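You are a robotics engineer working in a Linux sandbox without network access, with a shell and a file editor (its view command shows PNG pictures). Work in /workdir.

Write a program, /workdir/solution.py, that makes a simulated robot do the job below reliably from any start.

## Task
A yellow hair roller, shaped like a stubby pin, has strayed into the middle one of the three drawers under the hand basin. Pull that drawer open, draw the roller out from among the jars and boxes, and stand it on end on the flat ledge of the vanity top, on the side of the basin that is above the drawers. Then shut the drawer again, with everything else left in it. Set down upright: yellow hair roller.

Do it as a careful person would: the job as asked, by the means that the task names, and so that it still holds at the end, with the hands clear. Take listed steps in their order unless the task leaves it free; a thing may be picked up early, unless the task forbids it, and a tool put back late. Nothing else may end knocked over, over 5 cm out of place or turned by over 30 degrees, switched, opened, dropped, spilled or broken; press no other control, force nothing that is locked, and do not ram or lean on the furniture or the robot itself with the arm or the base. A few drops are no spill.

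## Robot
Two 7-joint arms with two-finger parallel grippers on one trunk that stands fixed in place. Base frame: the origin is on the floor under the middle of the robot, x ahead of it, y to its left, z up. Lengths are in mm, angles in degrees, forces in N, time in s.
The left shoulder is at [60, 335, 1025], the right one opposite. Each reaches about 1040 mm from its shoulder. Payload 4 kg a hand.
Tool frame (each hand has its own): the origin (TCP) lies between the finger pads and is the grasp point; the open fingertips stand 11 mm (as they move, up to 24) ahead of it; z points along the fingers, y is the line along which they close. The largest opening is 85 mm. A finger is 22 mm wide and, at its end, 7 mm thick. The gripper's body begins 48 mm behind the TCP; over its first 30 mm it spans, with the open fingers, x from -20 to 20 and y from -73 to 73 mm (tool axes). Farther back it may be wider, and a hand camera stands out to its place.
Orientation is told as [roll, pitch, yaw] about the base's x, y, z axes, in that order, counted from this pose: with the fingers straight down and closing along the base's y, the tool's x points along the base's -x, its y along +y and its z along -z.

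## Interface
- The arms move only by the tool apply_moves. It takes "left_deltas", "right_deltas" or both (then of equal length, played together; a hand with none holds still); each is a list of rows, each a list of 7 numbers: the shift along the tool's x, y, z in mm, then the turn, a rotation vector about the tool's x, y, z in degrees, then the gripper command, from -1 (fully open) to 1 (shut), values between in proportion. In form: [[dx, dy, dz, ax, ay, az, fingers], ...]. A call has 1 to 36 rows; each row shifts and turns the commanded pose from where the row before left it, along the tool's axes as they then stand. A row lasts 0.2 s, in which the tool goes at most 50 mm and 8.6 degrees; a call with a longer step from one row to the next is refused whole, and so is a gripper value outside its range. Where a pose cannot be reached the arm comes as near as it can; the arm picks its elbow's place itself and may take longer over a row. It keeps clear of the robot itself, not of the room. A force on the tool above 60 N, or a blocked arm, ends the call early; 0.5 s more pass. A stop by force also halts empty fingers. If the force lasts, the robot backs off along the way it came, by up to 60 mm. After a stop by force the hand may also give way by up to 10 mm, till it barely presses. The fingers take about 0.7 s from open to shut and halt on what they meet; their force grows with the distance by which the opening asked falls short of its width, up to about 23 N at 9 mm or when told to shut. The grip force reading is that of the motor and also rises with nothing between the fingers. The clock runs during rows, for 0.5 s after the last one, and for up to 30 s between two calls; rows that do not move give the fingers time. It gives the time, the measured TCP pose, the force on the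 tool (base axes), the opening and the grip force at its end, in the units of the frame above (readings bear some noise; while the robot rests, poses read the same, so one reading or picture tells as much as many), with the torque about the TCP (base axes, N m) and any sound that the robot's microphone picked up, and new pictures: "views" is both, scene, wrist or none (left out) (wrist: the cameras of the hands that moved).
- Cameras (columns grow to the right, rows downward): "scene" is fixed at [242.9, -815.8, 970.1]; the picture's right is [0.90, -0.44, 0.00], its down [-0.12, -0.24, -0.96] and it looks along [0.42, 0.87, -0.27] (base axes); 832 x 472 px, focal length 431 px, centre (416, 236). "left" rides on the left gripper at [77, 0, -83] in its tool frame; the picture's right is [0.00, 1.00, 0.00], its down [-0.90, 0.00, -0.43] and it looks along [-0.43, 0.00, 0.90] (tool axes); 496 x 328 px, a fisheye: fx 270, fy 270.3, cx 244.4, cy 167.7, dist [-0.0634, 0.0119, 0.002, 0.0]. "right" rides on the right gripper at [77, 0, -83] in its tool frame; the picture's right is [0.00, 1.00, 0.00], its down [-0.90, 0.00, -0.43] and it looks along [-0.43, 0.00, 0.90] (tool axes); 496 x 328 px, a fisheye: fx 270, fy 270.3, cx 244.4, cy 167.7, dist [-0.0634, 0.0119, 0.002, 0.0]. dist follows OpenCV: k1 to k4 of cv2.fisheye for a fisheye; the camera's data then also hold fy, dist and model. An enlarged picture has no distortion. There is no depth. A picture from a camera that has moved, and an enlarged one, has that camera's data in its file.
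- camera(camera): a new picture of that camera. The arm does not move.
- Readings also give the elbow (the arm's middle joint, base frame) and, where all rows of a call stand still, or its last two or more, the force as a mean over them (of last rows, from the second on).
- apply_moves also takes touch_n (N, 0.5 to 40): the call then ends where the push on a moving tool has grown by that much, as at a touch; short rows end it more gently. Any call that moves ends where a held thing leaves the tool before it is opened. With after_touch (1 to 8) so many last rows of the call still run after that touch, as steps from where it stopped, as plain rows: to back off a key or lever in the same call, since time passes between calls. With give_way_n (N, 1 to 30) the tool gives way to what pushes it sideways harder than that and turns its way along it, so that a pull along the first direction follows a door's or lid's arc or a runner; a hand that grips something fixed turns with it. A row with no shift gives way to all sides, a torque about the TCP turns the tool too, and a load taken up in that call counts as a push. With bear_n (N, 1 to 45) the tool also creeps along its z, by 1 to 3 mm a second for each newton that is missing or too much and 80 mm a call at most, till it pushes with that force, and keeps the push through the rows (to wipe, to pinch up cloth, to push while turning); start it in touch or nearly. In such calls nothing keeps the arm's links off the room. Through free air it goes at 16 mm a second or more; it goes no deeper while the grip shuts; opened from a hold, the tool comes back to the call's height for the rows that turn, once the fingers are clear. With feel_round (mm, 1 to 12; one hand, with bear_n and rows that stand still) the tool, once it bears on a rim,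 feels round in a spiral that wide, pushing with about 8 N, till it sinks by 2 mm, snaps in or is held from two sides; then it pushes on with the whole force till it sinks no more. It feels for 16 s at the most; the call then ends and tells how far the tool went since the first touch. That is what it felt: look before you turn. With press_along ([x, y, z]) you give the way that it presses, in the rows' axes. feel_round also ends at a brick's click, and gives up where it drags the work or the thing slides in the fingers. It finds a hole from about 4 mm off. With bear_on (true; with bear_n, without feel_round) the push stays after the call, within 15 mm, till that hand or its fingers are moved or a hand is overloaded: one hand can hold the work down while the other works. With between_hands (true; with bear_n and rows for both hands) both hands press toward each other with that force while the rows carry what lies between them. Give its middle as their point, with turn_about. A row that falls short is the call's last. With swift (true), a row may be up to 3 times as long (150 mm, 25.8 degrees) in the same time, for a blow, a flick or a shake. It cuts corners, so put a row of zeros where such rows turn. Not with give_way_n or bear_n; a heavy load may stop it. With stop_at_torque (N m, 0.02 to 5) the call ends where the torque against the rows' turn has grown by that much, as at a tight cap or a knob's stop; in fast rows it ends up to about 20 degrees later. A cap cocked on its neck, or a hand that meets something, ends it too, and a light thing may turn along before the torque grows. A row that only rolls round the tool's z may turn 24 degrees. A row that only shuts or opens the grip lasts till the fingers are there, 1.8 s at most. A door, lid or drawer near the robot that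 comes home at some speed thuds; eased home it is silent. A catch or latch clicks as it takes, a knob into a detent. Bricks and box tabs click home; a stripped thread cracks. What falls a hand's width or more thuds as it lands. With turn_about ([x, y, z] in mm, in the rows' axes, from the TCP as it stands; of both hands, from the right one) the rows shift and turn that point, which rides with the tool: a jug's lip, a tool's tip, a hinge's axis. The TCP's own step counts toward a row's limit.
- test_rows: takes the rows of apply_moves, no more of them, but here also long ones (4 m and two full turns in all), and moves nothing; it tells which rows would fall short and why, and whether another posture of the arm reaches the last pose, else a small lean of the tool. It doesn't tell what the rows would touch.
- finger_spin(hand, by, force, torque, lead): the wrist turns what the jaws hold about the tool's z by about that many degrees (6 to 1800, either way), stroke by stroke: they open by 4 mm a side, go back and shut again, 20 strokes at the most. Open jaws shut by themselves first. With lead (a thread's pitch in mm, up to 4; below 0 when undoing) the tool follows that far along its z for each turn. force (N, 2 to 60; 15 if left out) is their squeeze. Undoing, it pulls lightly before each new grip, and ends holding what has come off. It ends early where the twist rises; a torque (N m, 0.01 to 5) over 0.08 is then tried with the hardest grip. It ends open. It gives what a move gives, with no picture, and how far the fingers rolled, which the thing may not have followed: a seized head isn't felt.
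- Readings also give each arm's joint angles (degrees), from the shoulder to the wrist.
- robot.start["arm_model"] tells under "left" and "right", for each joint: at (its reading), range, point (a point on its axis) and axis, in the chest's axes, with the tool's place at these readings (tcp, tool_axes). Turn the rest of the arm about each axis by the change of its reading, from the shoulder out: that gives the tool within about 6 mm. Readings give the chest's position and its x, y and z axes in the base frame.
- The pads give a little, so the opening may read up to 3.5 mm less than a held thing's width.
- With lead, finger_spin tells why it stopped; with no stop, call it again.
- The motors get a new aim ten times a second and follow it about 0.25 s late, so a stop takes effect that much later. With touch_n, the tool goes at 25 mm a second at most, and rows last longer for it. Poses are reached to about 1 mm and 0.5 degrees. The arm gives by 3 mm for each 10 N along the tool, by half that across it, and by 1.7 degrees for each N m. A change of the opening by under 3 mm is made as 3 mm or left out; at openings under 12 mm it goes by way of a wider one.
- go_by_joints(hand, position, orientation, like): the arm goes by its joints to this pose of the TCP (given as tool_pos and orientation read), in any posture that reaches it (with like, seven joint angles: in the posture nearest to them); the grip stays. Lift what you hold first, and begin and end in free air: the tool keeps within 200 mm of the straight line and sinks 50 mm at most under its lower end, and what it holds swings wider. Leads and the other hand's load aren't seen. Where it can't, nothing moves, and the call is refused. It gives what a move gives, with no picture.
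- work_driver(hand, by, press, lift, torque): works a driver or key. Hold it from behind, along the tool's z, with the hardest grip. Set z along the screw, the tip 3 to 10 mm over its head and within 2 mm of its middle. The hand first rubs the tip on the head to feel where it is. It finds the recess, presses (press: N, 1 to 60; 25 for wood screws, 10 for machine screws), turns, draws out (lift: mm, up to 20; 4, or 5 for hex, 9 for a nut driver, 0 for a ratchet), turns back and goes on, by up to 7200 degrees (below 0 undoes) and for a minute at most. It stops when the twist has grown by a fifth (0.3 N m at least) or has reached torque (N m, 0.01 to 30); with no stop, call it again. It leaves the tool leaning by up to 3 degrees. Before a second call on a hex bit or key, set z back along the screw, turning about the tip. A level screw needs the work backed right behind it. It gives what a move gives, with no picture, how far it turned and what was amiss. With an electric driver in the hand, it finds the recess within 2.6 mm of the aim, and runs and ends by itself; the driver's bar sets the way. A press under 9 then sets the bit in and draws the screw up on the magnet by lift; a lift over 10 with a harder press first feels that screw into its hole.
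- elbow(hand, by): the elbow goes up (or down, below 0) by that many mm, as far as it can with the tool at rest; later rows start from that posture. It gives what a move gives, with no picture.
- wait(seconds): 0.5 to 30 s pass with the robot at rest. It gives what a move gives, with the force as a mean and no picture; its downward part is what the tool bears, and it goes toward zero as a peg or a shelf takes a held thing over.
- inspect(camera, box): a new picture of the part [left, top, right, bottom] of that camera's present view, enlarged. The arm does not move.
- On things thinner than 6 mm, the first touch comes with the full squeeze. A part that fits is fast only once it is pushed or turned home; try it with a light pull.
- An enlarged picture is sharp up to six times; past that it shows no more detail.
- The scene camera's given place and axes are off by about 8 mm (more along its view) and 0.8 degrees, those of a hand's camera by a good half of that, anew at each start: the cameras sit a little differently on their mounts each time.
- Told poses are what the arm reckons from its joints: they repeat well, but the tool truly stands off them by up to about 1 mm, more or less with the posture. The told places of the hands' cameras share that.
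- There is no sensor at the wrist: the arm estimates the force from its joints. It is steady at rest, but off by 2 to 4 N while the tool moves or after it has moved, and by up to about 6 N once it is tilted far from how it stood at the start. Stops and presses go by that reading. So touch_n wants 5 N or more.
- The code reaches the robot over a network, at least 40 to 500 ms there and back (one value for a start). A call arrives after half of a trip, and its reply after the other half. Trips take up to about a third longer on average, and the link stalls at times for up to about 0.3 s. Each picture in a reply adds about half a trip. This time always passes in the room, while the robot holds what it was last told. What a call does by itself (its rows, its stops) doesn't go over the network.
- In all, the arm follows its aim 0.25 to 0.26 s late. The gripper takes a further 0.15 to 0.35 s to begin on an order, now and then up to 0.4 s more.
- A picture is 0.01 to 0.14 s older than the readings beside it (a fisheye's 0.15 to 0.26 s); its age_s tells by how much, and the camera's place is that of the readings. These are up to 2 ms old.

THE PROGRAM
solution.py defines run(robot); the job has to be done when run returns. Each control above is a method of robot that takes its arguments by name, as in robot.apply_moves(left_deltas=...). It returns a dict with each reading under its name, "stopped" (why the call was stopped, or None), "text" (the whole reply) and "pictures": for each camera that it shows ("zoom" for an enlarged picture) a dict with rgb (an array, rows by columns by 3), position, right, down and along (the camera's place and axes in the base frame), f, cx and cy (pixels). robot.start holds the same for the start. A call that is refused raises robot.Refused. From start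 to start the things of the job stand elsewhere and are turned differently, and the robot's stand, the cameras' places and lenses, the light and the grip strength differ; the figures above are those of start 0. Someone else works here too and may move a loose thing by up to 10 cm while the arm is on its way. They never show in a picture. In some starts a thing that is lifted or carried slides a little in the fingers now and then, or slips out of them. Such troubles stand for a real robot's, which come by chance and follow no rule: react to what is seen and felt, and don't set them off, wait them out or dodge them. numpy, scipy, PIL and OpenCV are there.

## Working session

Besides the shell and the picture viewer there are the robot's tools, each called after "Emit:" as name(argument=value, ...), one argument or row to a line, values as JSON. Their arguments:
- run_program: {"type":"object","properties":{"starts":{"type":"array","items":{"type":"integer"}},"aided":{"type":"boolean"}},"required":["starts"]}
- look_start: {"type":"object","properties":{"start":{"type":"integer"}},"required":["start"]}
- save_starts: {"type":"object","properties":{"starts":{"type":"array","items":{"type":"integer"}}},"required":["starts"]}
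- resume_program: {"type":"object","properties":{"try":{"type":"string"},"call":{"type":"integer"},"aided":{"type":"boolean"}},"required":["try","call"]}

Start 0 reads:
clock: 0.0
left_tool_pos: [527.8, 128.5, 993.3]
left_orientation: [0.0, 0.0, 0.0]
left_force: [0.0, 0.0, 0.0]
left_moment: [0.0, 0.0, 0.0]
left_width: 85.3
left_grip_force: 0.1
left_joint angles: [3.9, 33.7, -33.9, 75.8, 18.6, 76.0, 142.3]
left_elbow: [289.7, 320.7, 1376.9]
right_tool_pos: [496.4, -219.9, 1065.1]
right_orientation: [0.1, -0.2, -0.1]
right_force: [0.0, 0.0, 0.0]
right_moment: [0.0, 0.0, 0.0]
right_width: 85.3
right_grip_force: 0.0
right_joint angles: [-22.8, 31.4, -63.7, 78.0, 27.8, 87.0, 141.3]
right_elbow: [253.9, -420.8, 1387.1]
chest position: [-0.1, -0.1, 1024.9]
chest axes: [[1.0, -0.0002, 0.0], [0.0002, 1.0, 0.0], [0.0, 0.0, 1.0]]
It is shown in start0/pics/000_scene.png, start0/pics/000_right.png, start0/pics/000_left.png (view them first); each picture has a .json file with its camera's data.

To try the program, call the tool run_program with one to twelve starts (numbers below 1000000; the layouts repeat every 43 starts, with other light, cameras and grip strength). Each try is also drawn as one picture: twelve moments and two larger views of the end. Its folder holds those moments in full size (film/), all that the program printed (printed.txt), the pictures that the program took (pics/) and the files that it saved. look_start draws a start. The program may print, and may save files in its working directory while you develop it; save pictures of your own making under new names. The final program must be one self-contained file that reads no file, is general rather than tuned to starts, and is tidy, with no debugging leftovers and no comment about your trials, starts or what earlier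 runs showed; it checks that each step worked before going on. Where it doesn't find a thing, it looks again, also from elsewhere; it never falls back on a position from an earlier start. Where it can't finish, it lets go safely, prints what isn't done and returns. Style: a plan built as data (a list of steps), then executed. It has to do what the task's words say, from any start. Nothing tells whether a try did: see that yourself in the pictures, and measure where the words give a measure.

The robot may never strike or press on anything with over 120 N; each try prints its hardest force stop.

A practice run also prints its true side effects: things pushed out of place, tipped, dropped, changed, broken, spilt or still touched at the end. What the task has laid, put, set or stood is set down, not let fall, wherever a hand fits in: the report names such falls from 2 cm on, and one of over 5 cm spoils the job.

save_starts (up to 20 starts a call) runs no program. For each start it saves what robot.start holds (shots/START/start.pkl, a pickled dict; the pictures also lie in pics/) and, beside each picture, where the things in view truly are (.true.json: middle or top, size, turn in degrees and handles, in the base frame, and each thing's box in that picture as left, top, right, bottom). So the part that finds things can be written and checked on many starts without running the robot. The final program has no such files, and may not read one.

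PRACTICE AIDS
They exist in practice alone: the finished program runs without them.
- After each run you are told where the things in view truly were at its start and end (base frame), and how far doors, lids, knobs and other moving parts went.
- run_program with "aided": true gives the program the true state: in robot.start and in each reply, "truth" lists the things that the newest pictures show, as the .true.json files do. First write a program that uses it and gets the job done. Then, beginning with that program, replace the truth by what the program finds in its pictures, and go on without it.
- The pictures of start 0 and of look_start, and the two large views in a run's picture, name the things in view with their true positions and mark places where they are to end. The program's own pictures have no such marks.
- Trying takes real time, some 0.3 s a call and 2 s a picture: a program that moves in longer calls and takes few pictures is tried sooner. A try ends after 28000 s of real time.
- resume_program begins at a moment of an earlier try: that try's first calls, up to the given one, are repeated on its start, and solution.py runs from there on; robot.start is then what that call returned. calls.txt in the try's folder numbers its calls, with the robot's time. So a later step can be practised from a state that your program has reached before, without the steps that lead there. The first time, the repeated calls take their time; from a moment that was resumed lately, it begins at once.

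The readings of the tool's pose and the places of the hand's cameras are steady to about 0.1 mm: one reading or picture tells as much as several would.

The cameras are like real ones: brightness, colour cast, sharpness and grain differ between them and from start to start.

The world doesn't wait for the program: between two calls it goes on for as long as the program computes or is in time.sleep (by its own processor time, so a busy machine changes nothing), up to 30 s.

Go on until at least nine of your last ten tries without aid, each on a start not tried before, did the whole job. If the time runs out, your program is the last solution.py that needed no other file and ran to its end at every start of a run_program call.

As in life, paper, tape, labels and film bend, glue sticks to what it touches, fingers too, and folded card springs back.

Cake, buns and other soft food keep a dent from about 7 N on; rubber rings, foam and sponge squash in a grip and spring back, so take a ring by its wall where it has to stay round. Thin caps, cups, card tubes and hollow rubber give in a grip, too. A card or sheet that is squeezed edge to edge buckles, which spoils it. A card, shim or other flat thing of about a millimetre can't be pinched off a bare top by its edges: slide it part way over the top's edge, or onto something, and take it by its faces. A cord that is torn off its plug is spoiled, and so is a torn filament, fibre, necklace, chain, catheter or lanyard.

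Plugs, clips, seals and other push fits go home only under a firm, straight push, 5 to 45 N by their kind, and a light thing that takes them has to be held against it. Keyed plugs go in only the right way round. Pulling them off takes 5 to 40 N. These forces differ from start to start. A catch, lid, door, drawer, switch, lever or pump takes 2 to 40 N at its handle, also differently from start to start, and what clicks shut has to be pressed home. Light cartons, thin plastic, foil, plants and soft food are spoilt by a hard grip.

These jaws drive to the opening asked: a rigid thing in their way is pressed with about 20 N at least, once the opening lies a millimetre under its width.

```bash
cd /workdir; ls -laR . | head -50; cat start0/pics/*.json; nproc; free -g; python3 -c "import cv2, scipy, numpy; print(cv2.__version__, scipy.__version__, numpy.__version__)"; pip list 2>/dev/null
```

```text
.:
total 16
drwxr-xr-x  4 agent agent 4096 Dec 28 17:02 .
drwxr-xr-x 22 root  root  4096 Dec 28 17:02 ..
drwxr-xr-x  2 agent agent 4096 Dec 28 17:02 pics
drwxr-xr-x  3 agent agent 4096 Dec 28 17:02 start0

./pics:
total 8
drwxr-xr-x 2 agent agent 4096 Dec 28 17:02 .
drwxr-xr-x 4 agent agent 4096 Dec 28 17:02 ..

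./start0:
total 12
drwxr-xr-x 3 agent agent 4096 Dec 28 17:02 .
drwxr-xr-x 4 agent agent 4096 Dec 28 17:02 ..
drwxr-xr-x 2 agent agent 4096 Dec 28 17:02 pics

./start0/pics:
total 1140
drwxr-xr-x 2 agent agent   4096 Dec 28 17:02 .
drwxr-xr-x 3 agent agent   4096 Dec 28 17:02 ..
-rw-r--r-- 1 agent agent    266 Jan  1  1970 000_left.json
-rw-r--r-- 1 agent agent 249079 Jan  1  1970 000_left.png
-rw-r--r-- 1 agent agent    263 Jan  1  1970 000_right.json
-rw-r--r-- 1 agent agent 283298 Jan  1  1970 000_right.png
-rw-r--r-- 1 agent agent    194 Jan  1  1970 000_scene.json
-rw-r--r-- 1 agent agent 606902 Jan  1  1970 000_scene.png
{"position": [450.7, 128.9, 1076.3], "right": [-0.0007, 1.0, -0.001], "down": [0.9029, 0.0011, 0.4298], "along": [0.4298, -0.0006, -0.9029], "f": 270.0, "cx": 244.4, "cy": 167.7, "fy": 270.3, "dist": [-0.0634, 0.0119, 0.002, 0.0], "model": "fisheye", "age_s": 0.203}{"position": [419.9, -220.9, 1148.3], "right": [0.001, 1.0, 0.0016], "down": [0.9017, -0.0016, 0.4325], "along": [0.4324, 0.0011, -0.9017], "f": 270.0, "cx": 244.4, "cy": 167.7, "fy": 270.3, "dist": [-0.0634, 0.0119, 0.002, 0.0], "model": "fisheye", "age_s": 0.2}{"position": [242.9, -815.8, 970.1], "right": [0.8999, -0.436, 0.0], "down": [-0.1175, -0.2426, -0.963], "along": [0.4199, 0.8666, -0.2696], "f": 431.3, "cx": 416.0, "cy": 236.0, "age_s": 0.014}2
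               total        used        free      shared  buff/cache   available
Mem:               3           0           3           0           0           3
Swap:              0           0           0
4.12.0 1.16.1 2.3.5
```

View /workdir/start0/pics/000_scene.png

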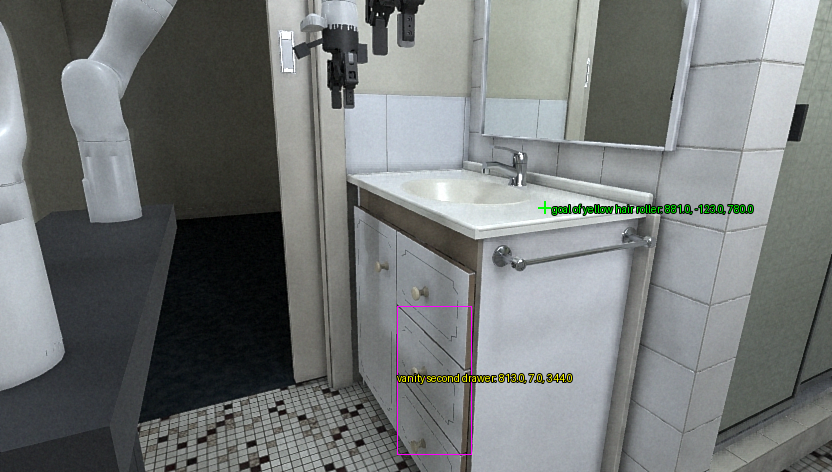

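View /workdir/start0/pics/000_right.png

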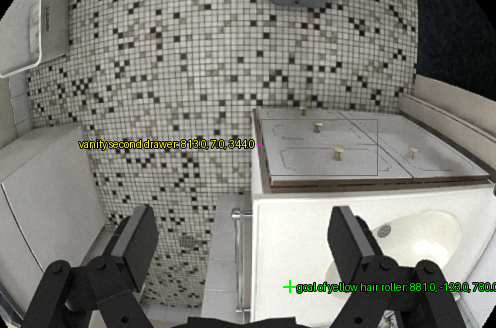

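View /workdir/start0/pics/000_left.png

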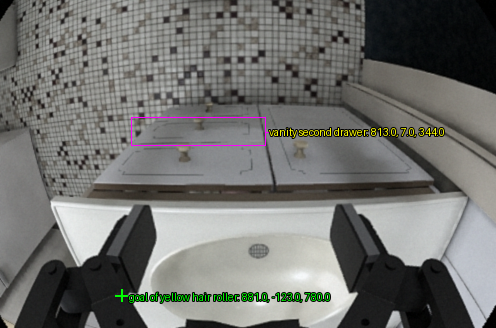

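Emit:
save_starts(
  starts=[0,1,2,3,4,5,6,7,8,9,10,11,12,13,14,15,16,17,18,19],
)

```text
shots/0: start.pkl, pics/000_scene.true.json, pics/000_right.true.json, pics/000_left.true.json
shots/1: start.pkl, pics/000_scene.true.json, pics/000_right.true.json, pics/000_left.true.json
shots/2: start.pkl, pics/000_scene.true.json, pics/000_right.true.json, pics/000_left.true.json
shots/3: start.pkl, pics/000_scene.true.json, pics/000_right.true.json, pics/000_left.true.json
shots/4: start.pkl, pics/000_scene.true.json, pics/000_right.true.json, pics/000_left.true.json
shots/5: start.pkl, pics/000_scene.true.json, pics/000_right.true.json, pics/000_left.true.json
shots/6: start.pkl, pics/000_scene.true.json, pics/000_right.true.json, pics/000_left.true.json
shots/7: start.pkl, pics/000_scene.true.json, pics/000_right.true.json, pics/000_left.true.json
shots/8: start.pkl, pics/000_scene.true.json, pics/000_right.true.json, pics/000_left.true.json
shots/9: start.pkl, pics/000_scene.true.json, pics/000_right.true.json, pics/000_left.true.json
shots/10: start.pkl, pics/000_scene.true.json, pics/000_right.true.json, pics/000_left.true.json
shots/11: start.pkl, pics/000_scene.true.json, pics/000_right.true.json, pics/000_left.true.json
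shots/12: start.pkl, pics/000_scene.true.json, pics/000_right.true.json, pics/000_left.true.json
shots/13: start.pkl, pics/000_scene.true.json, pics/000_right.true.json, pics/000_left.true.json
shots/14: start.pkl, pics/000_scene.true.json, pics/000_right.true.json, pics/000_left.true.json
shots/15: start.pkl, pics/000_scene.true.json, pics/000_right.true.json, pics/000_left.true.json
shots/16: start.pkl, pics/000_scene.true.json, pics/000_right.true.json, pics/000_left.true.json
shots/17: start.pkl, pics/000_scene.true.json, pics/000_right.true.json, pics/000_left.true.json
shots/18: start.pkl, pics/000_scene.true.json, pics/000_right.true.json, pics/000_left.true.json
shots/19: start.pkl, pics/000_scene.true.json, pics/000_right.true.json, pics/000_left.true.json
```

```bash
cd /workdir; ls -R shots/0; for f in shots/0/pics/*.true.json; do echo $f; cat $f; echo; done; python3 -c "
import pickle
d=pickle.load(open('shots/0/start.pkl','rb'))
for k,v in d.items():
    if k=='pictures':
        for c,p in v.items(): print(c,{a:(b if a!='rgb' else b.shape) for a,b in p.items()})
    else: print(k,':',v)
"
```

```text
shots/0:
pics
start.pkl

shots/0/pics:
000_left.json
000_left.png
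000_left.true.json
000_right.json
000_right.png
000_right.true.json
000_scene.json
000_scene.png
000_scene.true.json
shots/0/pics/000_left.true.json
{"time_s": 0.0, "things": [{"name": "vanity second drawer", "centre": [813.0, 7.0, 344.0], "handles": [[648.0, 7.0, 371.0]], "moves": "slides", "axis": [-1.0, 0.0, 0.0], "now": 0.0, "shut_open": [0.0, 288.0], "box": [131, 117, 265, 145]}, {"name": "vanity top", "top": [881.0, -123.0, 780.0], "size": [124.0, 380.0], "yaw": -90.0}]}
shots/0/pics/000_right.true.json
{"time_s": 0.0, "things": [{"name": "vanity second drawer", "centre": [813.0, 7.0, 344.0], "handles": [[648.0, 7.0, 371.0]], "moves": "slides", "axis": [-1.0, 0.0, 0.0], "now": 0.0, "shut_open": [0.0, 288.0], "box": [261, 119, 377, 175]}, {"name": "vanity top", "top": [881.0, -123.0, 780.0], "size": [124.0, 380.0], "yaw": -90.0}]}
shots/0/pics/000_scene.true.json
{"time_s": 0.0, "things": [{"name": "vanity second drawer", "centre": [813.0, 7.0, 344.0], "handles": [[648.0, 7.0, 371.0]], "moves": "slides", "axis": [-1.0, 0.0, 0.0], "now": 0.0, "shut_open": [0.0, 288.0], "box": [397, 306, 471, 454]}, {"name": "vanity top", "top": [881.0, -123.0, 780.0], "size": [124.0, 380.0], "yaw": -90.0}]}
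stopped : None
text : clock: 0.0
left_tool_pos: [527.8, 128.5, 993.3]
left_orientation: [0.0, 0.0, 0.0]
left_force: [0.0, 0.0, 0.0]
left_moment: [0.0, 0.0, 0.0]
left_width: 85.3
left_grip_force: 0.1
left_joint angles: [3.9, 33.7, -33.9, 75.8, 18.6, 76.0, 142.3]
left_elbow: [289.7, 320.7, 1376.9]
right_tool_pos: [496.4, -219.9, 1065.1]
right_orientation: [0.1, -0.2, -0.1]
right_force: [0.0, 0.0, 0.0]
right_moment: [0.0, 0.0, 0.0]
right_width: 85.3
right_grip_force: 0.0
right_joint angles: [-22.8, 31.4, -63.7, 78.0, 27.8, 87.0, 141.3]
right_elbow: [253.9, -420.8, 1387.1]
chest position: [-0.1, -0.1, 1024.9]
chest axes: [[1.0, -0.0002, 0.0], [0.0002, 1.0, 0.0], [0.0, 0.0, 1.0]]
clock : 0.0
left_tool_pos : [527.8, 128.5, 993.3]
left_orientation : [0.0, 0.0, 0.0]
left_force : [0.0, 0.0, 0.0]
left_moment : [0.0, 0.0, 0.0]
left_width : 85.3
left_grip_force : 0.1
left_joint angles : [3.9, 33.7, -33.9, 75.8, 18.6, 76.0, 142.3]
left_elbow : [289.7, 320.7, 1376.9]
right_tool_pos : [496.4, -219.9, 1065.1]
right_orientation : [0.1, -0.2, -0.1]
right_force : [0.0, 0.0, 0.0]
right_moment : [0.0, 0.0, 0.0]
right_width : 85.3
right_grip_force : 0.0
right_joint angles : [-22.8, 31.4, -63.7, 78.0, 27.8, 87.0, 141.3]
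right_elbow : [253.9, -420.8, 1387.1]
chest position : [-0.1, -0.1, 1024.9]
chest axes : [[1.0, -0.0002, 0.0], [0.0002, 1.0, 0.0], [0.0, 0.0, 1.0]]
scene {'position': array([ 242.9, -815.8,  970.1]), 'right': array([ 0.8999, -0.436 ,  0.    ]), 'down': array([-0.1175, -0.2426, -0.963 ]), 'along': array([ 0.4199,  0.8666, -0.2696]), 'f': 431.3, 'cx': 416.0, 'cy': 236.0, 'age_s': 0.014, 'rgb': (472, 832, 3)}
right {'position': array([ 419.9, -220.9, 1148.3]), 'right': array([0.001 , 1.    , 0.0016]), 'down': array([ 0.9017, -0.0016,  0.4325]), 'along': array([ 0.4324,  0.0011, -0.9017]), 'f': 270.0, 'cx': 244.4, 'cy': 167.7, 'fy': 270.3, 'dist': array([-0.0634,  0.0119,  0.002 ,  0.    ]), 'model': 'fisheye', 'age_s': 0.2, 'rgb': (328, 496, 3)}
left {'position': array([ 450.7,  128.9, 1076.3]), 'right': array([-7.e-04,  1.e+00, -1.e-03]), 'down': array([0.9029, 0.0011, 0.4298]), 'along': array([ 4.298e-01, -6.000e-04, -9.029e-01]), 'f': 270.0, 'cx': 244.4, 'cy': 167.7, 'fy': 270.3, 'dist': array([-0.0634,  0.0119,  0.002 ,  0.    ]), 'model': 'fisheye', 'age_s': 0.203, 'rgb': (328, 496, 3)}
arm_model : {'left': {'at': [3.89, 33.67, -33.89, 75.83, 18.57, 75.97, 142.26], 'range': [[-175.0, 175.0], [-126.0, 126.0], [-175.0, 175.0], [2.0, 145.0], [-175.0, 175.0], [-117.0, 117.0], [-175.0, 175.0]], 'point': [[60.0, 330.0, -128.4], [60.4, 335.4, 0.0], [177.2, 333.8, 175.1], [290.2, 320.8, 352.1], [446.8, 191.9, 303.6], [527.9, 128.8, 277.9], [527.8, 128.7, 110.4]], 'axis': [[0.0, 0.0, -1.0], [0.0679, 0.9977, 0.0], [0.5531, -0.0376, 0.8322], [0.5193, 0.7967, -0.3092], [0.767, -0.5941, -0.2425], [0.6123, 0.7906, -0.0002], [-0.0001, -0.0001, -1.0]], 'slides': [False, False, False, False, False, False, False], 'tcp': [527.8, 128.7, -31.6], 'tool_axes': [[-1.0, 0.0002, 0.0001], [0.0002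, 1.0, -0.0001], [-0.0001, -0.0001, -1.0]]}, 'right': {'at': [-22.78, 31.37, -63.66, 78.03, 27.84, 86.99, 141.3], 'range': [[-175.0, 175.0], [-126.0, 126.0], [-175.0, 175.0], [2.0, 145.0], [-175.0, 175.0], [-117.0, 117.0], [-175.0, 175.0]], 'point': [[60.0, -330.0, -128.4], [57.9, -335.0, 0.0], [156.4, -383.2, 179.6], [254.0, -421.1, 362.2], [413.3, -286.8, 355.0], [495.9, -220.7, 349.9], [496.3, -220.1, 182.4]], 'axis': [[0.0, 0.0, 1.0], [0.3872, 0.922, 0.0], [-0.48, 0.2016, -0.8538], [-0.5337, 0.7054, 0.4665], [-0.7807, -0.623, 0.0488], [-0.6237, 0.7816, 0.0001], [-0.0029, -0.0024, 1.0]], 'slides': [False, False, False, False, False, False, False], 'tcp': [496.7, -219.8, 40.4], 'tool_axes': [[-1.0, 0.0019, -0.0029], [0.0019, 1.0, 0.0024], [0.0029, 0.0024, -1.0]]}}
```

Emit:
save_starts(
  starts=[20,21,22,23,24,25,26,27,28,29,30,31],
)

```text
shots/20: start.pkl, pics/000_scene.true.json, pics/000_right.true.json, pics/000_left.true.json
shots/21: start.pkl, pics/000_scene.true.json, pics/000_right.true.json, pics/000_left.true.json
shots/22: start.pkl, pics/000_scene.true.json, pics/000_right.true.json, pics/000_left.true.json
shots/23: start.pkl, pics/000_scene.true.json, pics/000_right.true.json, pics/000_left.true.json
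shots/24: start.pkl, pics/000_scene.true.json, pics/000_right.true.json, pics/000_left.true.json
shots/25: start.pkl, pics/000_scene.true.json, pics/000_right.true.json, pics/000_left.true.json
shots/26: start.pkl, pics/000_scene.true.json, pics/000_right.true.json, pics/000_left.true.json
shots/27: start.pkl, pics/000_scene.true.json, pics/000_right.true.json, pics/000_left.true.json
shots/28: start.pkl, pics/000_scene.true.json, pics/000_right.true.json, pics/000_left.true.json
shots/29: start.pkl, pics/000_scene.true.json, pics/000_right.true.json, pics/000_left.true.json
shots/30: start.pkl, pics/000_scene.true.json, pics/000_right.true.json, pics/000_left.true.json
shots/31: start.pkl, pics/000_scene.true.json, pics/000_right.true.json, pics/000_left.true.json
```

```bash
cd /workdir; python3 -c "
import pickle,json,numpy as np
for s in range(32):
    d=pickle.load(open(f'shots/{s}/start.pkl','rb'))
    th={}
    for c in ['scene','left','right']:
        for t in json.load(open(f'shots/{s}/pics/000_{c}.true.json'))['things']: th[t['name']]=t
    dr=th['vanity second drawer'];tp=th.get('vanity top')
    print(s,dr['centre'],dr['handles'],dr['axis'],dr['now'],dr['shut_open'],tp['top'],tp['size'],tp['yaw'],'|',d['left_tool_pos'],d['right_tool_pos'],d['pictures']['scene']['position'],d['pictures']['scene']['f'],d['chest position'], [k for k in th if 'vanity' not in k])
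"
python3 -c "
from PIL import Image
ims=[Image.open(f'/workdir/shots/{s}/pics/000_scene.png').resize((555,315)) for s in range(12)]
W=Image.new('RGB',(555*3,315*4))
for i,m in enumerate(ims): W.paste(m,(555*(i%3),315*(i//3)))
W.save('/tmp/m.png')
"
```

```text
0 [813.0, 7.0, 344.0] [[648.0, 7.0, 371.0]] [-1.0, 0.0, 0.0] 0.0 [0.0, 288.0] [881.0, -123.0, 780.0] [124.0, 380.0] -90.0 | [527.8, 128.5, 993.3] [496.4, -219.9, 1065.1] [ 242.9 -815.8  970.1] 431.3 [-0.1, -0.1, 1024.9] []
1 [913.0, 57.0, 344.0] [[748.0, 57.0, 371.0]] [-1.0, 0.0, 0.0] 0.0 [0.0, 288.0] [981.0, -73.0, 780.0] [124.0, 380.0] -90.0 | [518.6, 159.6, 1001.3] [429.0, -165.7, 1067.5] [ 315.5 -818.4  927.8] 462.9 [0.0, 0.0, 1024.8] []
2 [813.0, 57.0, 344.0] [[648.0, 57.0, 371.0]] [-1.0, 0.0, 0.0] 0.0 [0.0, 288.0] [881.0, -73.0, 780.0] [124.0, 380.0] -90.0 | [563.2, 275.8, 962.7] [482.7, -249.1, 1035.8] [ 619.5 -860.1  949.9] 440.5 [-0.2, -0.1, 1024.8] []
3 [813.0, 7.0, 344.0] [[648.0, 7.0, 371.0]] [-1.0, 0.0, 0.0] 0.0 [0.0, 288.0] [881.0, -123.0, 780.0] [124.0, 380.0] -90.0 | [502.4, 207.5, 1005.8] [420.7, -187.6, 1067.8] [ 777.7 -842.3 1027.8] 445.6 [-0.1, 0.1, 1024.9] []
4 [813.0, 107.0, 344.0] [[648.0, 107.0, 371.0]] [-1.0, 0.0, 0.0] 0.0 [0.0, 288.0] [881.0, -23.0, 780.0] [124.0, 380.0] -90.0 | [482.5, 249.7, 1038.7] [530.4, -119.0, 1005.3] [ 22.  706.1 901.1] 435.8 [-0.0, -0.0, 1024.8] []
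5 [913.0, 57.0, 344.0] [[748.0, 57.0, 371.0]] [-1.0, 0.0, 0.0] 0.0 [0.0, 288.0] [981.0, -73.0, 780.0] [124.0, 380.0] -90.0 | [475.3, 264.2, 1026.6] [484.3, -244.7, 999.2] [107.9 646.4 953.1] 453.9 [-0.0, -0.0, 1024.9] []
6 [863.0, 107.0, 344.0] [[698.0, 107.0, 371.0]] [-1.0, 0.0, 0.0] 0.0 [0.0, 288.0] [931.0, -23.0, 780.0] [124.0, 380.0] -90.0 | [490.3, 233.9, 1057.3] [502.1, -209.3, 1026.0] [ 184.1 -646.3 1062.6] 460.8 [-0.1, 0.2, 1024.9] []
7 [863.0, 57.0, 344.0] [[698.0, 57.0, 371.0]] [-1.0, 0.0, 0.0] 0.0 [0.0, 288.0] [931.0, -73.0, 780.0] [124.0, 380.0] -90.0 | [489.3, 237.0, 986.7] [526.4, -276.4, 1024.3] [ 485.5 -882.7  873. ] 436.3 [-0.1, -0.0, 1024.8] []
8 [863.0, 7.0, 344.0] [[698.0, 7.0, 371.0]] [-1.0, 0.0, 0.0] 0.0 [0.0, 288.0] [931.0, -123.0, 780.0] [124.0, 380.0] -90.0 | [527.2, 132.0, 968.8] [512.4, -277.8, 1041.5] [ 138.4 -745.2  965.3] 459.0 [0.1, 0.1, 1024.7] []
9 [813.0, 7.0, 344.0] [[648.0, 7.0, 371.0]] [-1.0, 0.0, 0.0] 0.0 [0.0, 288.0] [881.0, -123.0, 780.0] [124.0, 380.0] -90.0 | [505.5, 199.9, 970.9] [492.3, -232.3, 1054.4] [  49.  -682.5  924.4] 426.8 [0.1, 0.0, 1024.8] []
10 [813.0, 57.0, 344.0] [[648.0, 57.0, 371.0]] [-1.0, 0.0, 0.0] 0.0 [0.0, 288.0] [881.0, -73.0, 780.0] [124.0, 380.0] -90.0 | [489.6, 236.5, 1014.5] [485.1, -244.6, 1045.3] [  20.  -615.7  954.4] 439.0 [-0.1, -0.2, 1024.8] []
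11 [863.0, 107.0, 344.0] [[698.0, 107.0, 371.0]] [-1.0, 0.0, 0.0] 0.0 [0.0, 288.0] [931.0, -23.0, 780.0] [124.0, 380.0] -90.0 | [479.6, 256.2, 1019.6] [527.0, -133.0, 966.1] [ 642.3 -820.9  906.6] 439.8 [0.1, -0.2, 1024.9] []
12 [863.0, 107.0, 344.0] [[698.0, 107.0, 371.0]] [-1.0, 0.0, 0.0] 0.0 [0.0, 288.0] [931.0, -23.0, 780.0] [124.0, 380.0] -90.0 | [557.6, 288.1, 974.9] [512.7, -180.6, 1038.3] [   75.8 -1010.1   972.2] 614.6 [0.1, 0.1, 1025.0] []
13 [813.0, 57.0, 344.0] [[648.0, 57.0, 371.0]] [-1.0, 0.0, 0.0] 0.0 [0.0, 288.0] [881.0, -73.0, 780.0] [124.0, 380.0] -90.0 | [504.5, 201.0, 968.4] [538.8, -245.6, 961.9] [ 426.8 -882.1  878.7] 450.1 [0.0, 0.1, 1024.8] []
14 [863.0, 57.0, 344.0] [[698.0, 57.0, 371.0]] [-1.0, 0.0, 0.0] 0.0 [0.0, 288.0] [931.0, -73.0, 780.0] [124.0, 380.0] -90.0 | [545.0, 222.5, 966.2] [500.6, -212.4, 974.9] [299.6 779.7 969.5] 463.0 [0.1, 0.1, 1024.6] []
15 [913.0, 57.0, 344.0] [[748.0, 57.0, 371.0]] [-1.0, 0.0, 0.0] 0.0 [0.0, 288.0] [981.0, -73.0, 780.0] [124.0, 380.0] -90.0 | [509.6, 188.7, 1017.1] [488.2, -239.8, 1038.1] [ 249.2  674.5 1020.3] 442.5 [0.1, -0.0, 1024.7] []
16 [863.0, 7.0, 344.0] [[698.0, 7.0, 371.0]] [-1.0, 0.0, 0.0] 0.0 [0.0, 288.0] [931.0, -123.0, 780.0] [124.0, 380.0] -90.0 | [442.8, 125.6, 1066.5] [577.4, -347.0, 971.0] [  143.7 -1184.5  1163.2] 648.4 [-0.0, -0.2, 1024.6] []
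17 [813.0, 7.0, 344.0] [[648.0, 7.0, 371.0]] [-1.0, 0.0, 0.0] 0.0 [0.0, 288.0] [881.0, -123.0, 780.0] [124.0, 380.0] -90.0 | [518.7, 161.6, 968.5] [498.7, -217.3, 980.3] [ 148.2 1022.6 1200.6] 648.4 [0.2, -0.1, 1024.9] []
18 [813.0, 57.0, 344.0] [[648.0, 57.0, 371.0]] [-1.0, 0.0, 0.0] 0.0 [0.0, 288.0] [881.0, -73.0, 780.0] [124.0, 380.0] -90.0 | [432.4, 156.8, 1060.1] [555.7, -290.8, 974.8] [  79.  -754.8  929.1] 481.2 [-0.2, -0.0, 1024.9] []
19 [863.0, 107.0, 344.0] [[698.0, 107.0, 371.0]] [-1.0, 0.0, 0.0] 0.0 [0.0, 288.0] [931.0, -23.0, 780.0] [124.0, 380.0] -90.0 | [486.1, 317.6, 1002.6] [528.8, -125.5, 960.9] [   2.7 1139.1  947.3] 648.4 [0.1, 0.1, 1024.6] []
20 [863.0, 57.0, 344.0] [[698.0, 57.0, 371.0]] [-1.0, 0.0, 0.0] 0.0 [0.0, 288.0] [931.0, -73.0, 780.0] [124.0, 380.0] -90.0 | [504.0, 202.3, 1033.6] [505.2, -199.1, 1024.2] [ 111.5 -669.5  900.8] 440.3 [0.0, 0.2, 1024.8] []
21 [913.0, 57.0, 344.0] [[748.0, 57.0, 371.0]] [-1.0, 0.0, 0.0] 0.0 [0.0, 288.0] [981.0, -73.0, 780.0] [124.0, 380.0] -90.0 | [556.9, 288.5, 977.3] [494.4, -225.6, 1041.6] [ 180.6 -682.   922.8] 420.8 [-0.3, -0.0, 1024.7] []
22 [913.0, 57.0, 344.0] [[748.0, 57.0, 371.0]] [-1.0, 0.0, 0.0] 0.0 [0.0, 288.0] [981.0, -73.0, 780.0] [124.0, 380.0] -90.0 | [526.8, 281.9, 979.1] [506.2, -197.7, 1018.2] [ 98.  686.2 855.5] 475.7 [-0.1, -0.1, 1024.8] []
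23 [863.0, 107.0, 344.0] [[698.0, 107.0, 371.0]] [-1.0, 0.0, 0.0] 0.0 [0.0, 288.0] [931.0, -23.0, 780.0] [124.0, 380.0] -90.0 | [560.9, 281.0, 964.1] [518.4, -161.6, 1021.1] [ 156.6 -615.5  997.8] 444.5 [-0.2, 0.0, 1024.7] []
24 [813.0, 57.0, 344.0] [[648.0, 57.0, 371.0]] [-1.0, 0.0, 0.0] 0.0 [0.0, 288.0] [881.0, -73.0, 780.0] [124.0, 380.0] -90.0 | [489.4, 236.1, 1046.7] [503.0, -205.5, 991.0] [ 287.  -760.7 1021.4] 448.0 [-0.0, -0.1, 1024.7] []
25 [863.0, 7.0, 344.0] [[698.0, 7.0, 371.0]] [-1.0, 0.0, 0.0] 0.0 [0.0, 288.0] [931.0, -123.0, 780.0] [124.0, 380.0] -90.0 | [447.4, 105.3, 1040.8] [547.4, -323.0, 973.5] [ 187.8  589.1 1022.1] 430.6 [0.0, -0.3, 1024.8] []
26 [863.0, 57.0, 344.0] [[698.0, 57.0, 371.0]] [-1.0, 0.0, 0.0] 0.0 [0.0, 288.0] [931.0, -73.0, 780.0] [124.0, 380.0] -90.0 | [501.3, 209.8, 1010.7] [438.3, -138.5, 1069.0] [  108.6 -1020.6  1096. ] 623.2 [0.1, 0.2, 1024.7] []
27 [863.0, 57.0, 344.0] [[698.0, 57.0, 371.0]] [-1.0, 0.0, 0.0] 0.0 [0.0, 288.0] [931.0, -73.0, 780.0] [124.0, 380.0] -90.0 | [513.0, 176.8, 1039.5] [563.9, -274.4, 978.3] [ 835.1 -907.2  951.7] 480.3 [0.0, 0.1, 1024.9] []
28 [863.0, 7.0, 344.0] [[698.0, 7.0, 371.0]] [-1.0, 0.0, 0.0] 0.0 [0.0, 288.0] [931.0, -123.0, 780.0] [124.0, 380.0] -90.0 | [523.1, 146.6, 999.9] [463.5, -283.9, 1033.5] [ 206.5 -797.3  942.7] 456.8 [0.1, 0.0, 1024.7] []
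29 [863.0, 107.0, 344.0] [[698.0, 107.0, 371.0]] [-1.0, 0.0, 0.0] 0.0 [0.0, 288.0] [931.0, -23.0, 780.0] [124.0, 380.0] -90.0 | [469.3, 274.2, 1053.6] [511.6, -180.8, 1043.5] [ 181.5  722.  1050.6] 450.8 [0.1, 0.1, 1024.8] []
30 [863.0, 107.0, 344.0] [[698.0, 107.0, 371.0]] [-1.0, 0.0, 0.0] 0.0 [0.0, 288.0] [931.0, -23.0, 780.0] [124.0, 380.0] -90.0 | [538.9, 321.0, 981.7] [508.9, -191.0, 1028.1] [ 268.2 -716.3  906.1] 436.6 [0.0, 0.0, 1024.8] []
31 [813.0, 57.0, 344.0] [[648.0, 57.0, 371.0]] [-1.0, 0.0, 0.0] 0.0 [0.0, 288.0] [881.0, -73.0, 780.0] [124.0, 380.0] -90.0 | [487.9, 238.3, 1037.3] [505.2, -201.8, 1030.3] [107.8 718.  947.2] 452.4 [0.0, 0.1, 1024.9] []
```

View /tmp/m.png

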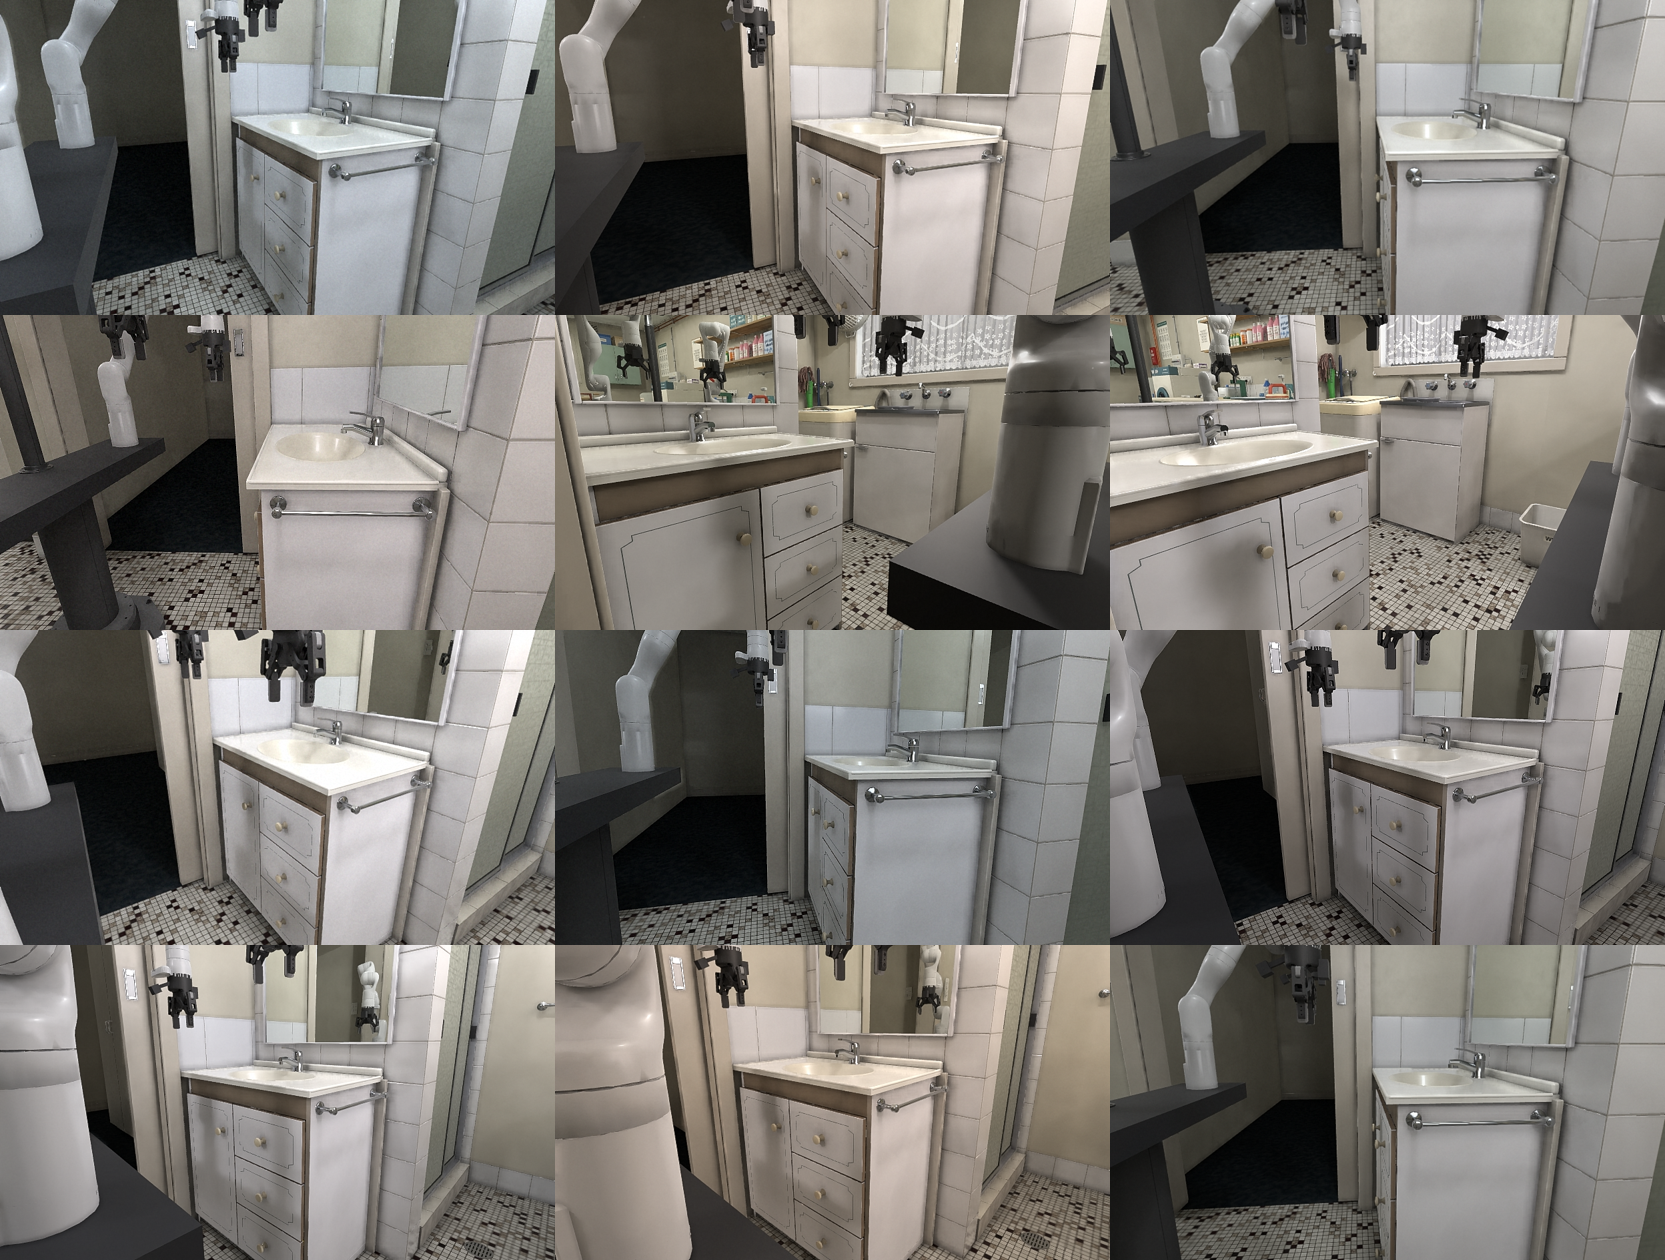

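```bash
mkdir -p /workdir/dev; cd /workdir; cat > dev/lib.py <<'EOF'
import numpy as np, cv2, pickle, json
from scipy.spatial.transform import Rotation as Rot
R0 = np.diag([-1.0, 1.0, -1.0])
def rot_of(rpy): return Rot.from_euler('xyz', rpy, degrees=True).as_matrix() @ R0
def rpy_of(R): return Rot.from_matrix(R @ R0.T).as_euler('xyz', degrees=True)
class Arm:
    def __init__(s, robot, hand):
        s.robot, s.hand = robot, hand
        s.last = robot.start; s.grip = -1.0
    @property
    def pos(s): return np.array(s.last[s.hand + '_tool_pos'], float)
    @property
    def rot(s): return rot_of(s.last[s.hand + '_orientation'])
    def rows(s, way, step=40., turn=7., grip=None):
        g = s.grip if grip is None else grip
        p, R = s.pos, s.rot; out = []
        for q, Q in way:
            q = np.array(q, float); Q = R if Q is None else Q
            rv = Rot.from_matrix(R.T @ Q).as_rotvec()
            n = int(max(1, np.ceil(np.linalg.norm(q - p) / step), np.ceil(np.degrees(np.linalg.norm(rv)) / turn)))
            for i in range(n):
                Ri = R @ Rot.from_rotvec(rv * i / n).as_matrix()
                out.append([*map(float, Ri.T @ (q - p) / n), *map(float, np.degrees(rv) / n), g])
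            p, R = q, Q
        return out
    def play(s, rows, **kw):
        for i in range(0, len(rows), 36):
            s.last = s.robot.apply_moves(**{s.hand + '_deltas': rows[i:i + 36]}, **kw)
            if s.last['stopped']: print('STOP', s.last['stopped']); break
        return s.last
    def go(s, way, step=40., turn=7., **kw):
        r = s.play(s.rows(way, step, turn), **kw)
        h = s.hand
        print(h, 'at', s.pos, r[h + '_orientation'], 'err', np.round(s.pos - way[-1][0], 1), 'F', r[h + '_force'], 'w', r[h + '_width'], 'J', r[h + '_joint angles'], 'E', r[h+'_elbow'])
        return r
    def fingers(s, g):
        s.grip = g
        r = s.play([[0, 0, 0, 0, 0, 0, g]])
        print('fingers', g, r[s.hand + '_width'], r[s.hand + '_grip_force'], r[s.hand+'_force'])
        return r
EOF
cat > dev/t1.py <<'EOF'
def run(robot):
    L = Arm(robot, 'left'); Rr = Arm(robot, 'right')
    tr = {t['name']: t for t in robot.start['truth']}
    k = np.array(tr['vanity second drawer']['handles'][0])
    R = rot_of([0, -50, 0]); z = R[:, 2]
    L.go([((430, k[1] + 60, 800), rot_of([0, -15, 0])), (k - 200 * z, R)], views='both')
    r = robot.inspect(camera='left', box=[164, 100, 324, 220])
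    L.go([(k - 80 * z, R)], views='both')
    r = robot.inspect(camera='left', box=[164, 100, 324, 220])
    L.fingers(-0.3)
    r = L.go([(k + [0, 0, 0], R)], views='both', touch_n=10)
    print(r['text'])
    L.fingers(1)
    r = robot.camera(camera='left')
    for d in (20, 100, 200, 280):
        r = L.go([(k + [-d, 0, 0], R)], step=15, views='both')
        print(r.get('truth'))
    print(r['text'])
    L.fingers(-0.3)
    p = L.pos
    L.go([(p - 60 * z, R)], views='both')
    L.go([(p - 60 * z + [0, 0, 150], rot_of([0, -25, 0])), ((k[0] - 130, k[1], 600), rot_of([0, 0, 0]))])
    L.fingers(-1)
    r = robot.camera(camera='left'); print(r.get('truth'))
    r = robot.inspect(camera='left', box=[124, 40, 364, 220])
    L.go([((k[0] - 130, k[1], 520), rot_of([0, 0, 0]))], views='both')
    r = robot.inspect(camera='left', box=[124, 40, 364, 220])
EOF
cat dev/lib.py dev/t1.py > solution.py
```

```text
(no output)
```

Emit:
run_program(
  starts=[0],
  aided=true,
)

```text
start 0: the program ran to its end; ended at 39 s after 20 calls; force stops 0; side effects: none; picture: runs/003_start0/film.png
truly, at the start (base frame, mm): vanity second drawer middle [813.0, 7.0, 344.0], slid to 0.0 (shut 0.0, open 288.0); vanity top top [881.0, -123.0, 780.0], turned -90.0 degrees
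truly, at the end (base frame, mm): vanity second drawer middle [621.0, 7.0, 344.0], slid to 192.2 (shut 0.0, open 288.0); yellow hair roller middle [596.0, -124.0, 318.0], turned -48.0 degrees; vanity top top [881.0, -123.0, 780.0], turned -90.0 degrees; lid middle [551.0, 93.0, 354.0], turned -54.0 degrees; cotton buds middle [546.0, -8.0, 310.0], turned -90.0 degrees; lid middle [635.0, 95.0, 354.0], turned -53.0 degrees; cold cream middle [551.0, 93.0, 324.0], turned -54.0 degrees; cotton buds middle [619.0, -10.0, 310.0], turned -87.0 degrees; cold cream middle [635.0, 95.0, 324.0], turned -53.0 degrees; cotton buds middle [691.0, -11.0, 310.0], turned -88.0 degrees; dental floss middle [791.0, 19.0, 507.0], turned -93.0 degrees; vanity top drawer middle [802.0, 7.0, 541.0], slid to 0.0 (shut 0.0, open 288.0); sticking plasters middle [798.0, -6.0, 340.0], turned -90.0 degrees; sticking plasters middle [798.0, 94.0, 340.0], turned -90.0 degrees; sticking plasters middle [798.0, -105.0, 340.0], turned -90.0 degrees; vanity door middle [682.0, 359.0, 372.0], turned to 0.0 degrees (shut 0.0, open 92.0)
truly, parts that move: vanity second drawer slides from 0 (shut) to 288 (open) mm: 0 at the start, 0 to 234.1 on the way, 192.2 at the end; vanity top drawer slides from 0 (shut) to 288 (open) mm: 0 at the start, 0 to 0 on the way, 0 at the end; vanity door turns from 0 (shut) to 92 (open) degrees: 0 at the start, 0 to 0 on the way, 0 at the end; vanity lowest drawer slides from 0 (shut) to 288 (open) mm: 0 at the start, 0 to 0 on the way, 0 at the end
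.6 -37.4] F [-0.9, 0.2, 0.4] w 55.6 J [60.8, 110.9, -10.2, 79.9, -55.2, -63.8, 175.2] E [256.9, -11.1, 876.1]
left at [401.    7.1 420.1] [-0.2, -43.4, 0.3] err [-1.170e+02  1.000e-01 -1.799e+02] F [1.5, 0.1, 0.3] w 55.6 J [60.6, 100.7, -8.3, 92.2, -54.6, -57.4, 171.4] E [267.8, -27.9, 946.9]
fingers -1 85.3 0.1 [1.4, 0.0, 0.1]
[{'name': 'vanity second drawer', 'centre': [579.0, 7.0, 344.0], 'handles': [[414.0, 7.0, 371.0]], 'moves': 'slides', 'axis': [-1.0, 0.0, 0.0], 'now': 234.1, 'shut_open': [0.0, 288.0]}, {'name': 'vanity top', 'top': [881.0, -123.0, 780.0], 'size': [124.0, 380.0], 'yaw': -90.0}, {'name': 'lid', 'centre': [510.0, 93.0, 354.0], 'size': [66.0, 66.0, 15.0], 'yaw': -54.0, 'tilt': 0, 'foot_top_z': [346.0, 361.0]}, {'name': 'cotton buds', 'centre': [505.0, -8.0, 310.0], 'size': [85.0, 60.0, 40.0], 'yaw': -90.0, 'tilt': 0, 'foot_top_z': [290.0, 330.0]}, {'name': 'cold cream', 'centre': [510.0, 93.0, 324.0], 'size': [72.0, 72.0, 68.0], 'yaw': -54.0, 'tilt': 0, 'foot_top_z': [290.0, 358.0]}, {'name': 'cotton buds', 'centre': [578.0, -10.0, 310.0], 'size': [85.0, 60.0, 40.0], 'yaw': -87.0, 'tilt': 0, 'foot_top_z': [290.0, 330.0]}, {'name': 'lid', 'centre': [594.0, 95.0, 354.0], 'size': [66.0, 66.0, 15.0], 'yaw': -53.0, 'tilt': 0, 'foot_top_z': [346.0, 361.0]}, {'name': 'cold cream', 'centre': [594.0, 95.0, 324.0], 'size': [72.0, 72.0, 68.0], 'yaw': -53.0, 'tilt': 0, 'foot_top_z': [290.0, 358.0]}, {'name': 'cotton buds', 'centre': [650.0, -11.0, 310.0], 'size': [85.0, 60.0, 40.0], 'yaw': -88.0, 'tilt': 0, 'foot_top_z': [290.0, 330.0]}, {'name': 'sticking plasters', 'centre': [756.0, -6.0, 340.0], 'size': [80.0, 30.0, 100.0], 'yaw': -90.0, 'tilt': 0, 'foot_top_z': [290.0, 390.0]}, {'name': 'sticking plasters', 'centre': [756.0, 94.0, 340.0], 'size': [80.0, 30.0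, 100.0], 'yaw': -90.0, 'tilt': 0, 'foot_top_z': [290.0, 390.0]}, {'name': 'sticking plasters', 'centre': [756.0, -105.0, 340.0], 'size': [80.0, 30.0, 100.0], 'yaw': -90.0, 'tilt': 0, 'foot_top_z': [290.0, 390.0]}, {'name': 'dental floss', 'centre': [791.0, 19.0, 507.0], 'size': [50.0, 50.0, 20.0], 'yaw': -93.0, 'tilt': 0, 'foot_top_z': [497.0, 517.0]}, {'name': 'vanity top drawer', 'centre': [802.0, 7.0, 541.0], 'handles': [[648.0, 7.0, 580.0]], 'moves': 'slides', 'axis': [-1.0, 0.0, 0.0], 'now': 0.0, 'shut_open': [0.0, 288.0]}]
left at [517.9   6.3 521.3] [0.2, 0.1, -0.1] err [-0.1 -0.7  1.3] F [-0.3, 0.6, 1.3] w 85.3 J [43.8, 79.4, 16.1, 73.4, -31.0, 31.6, 166.5] E [363.0, 48.3, 1101.0]
```

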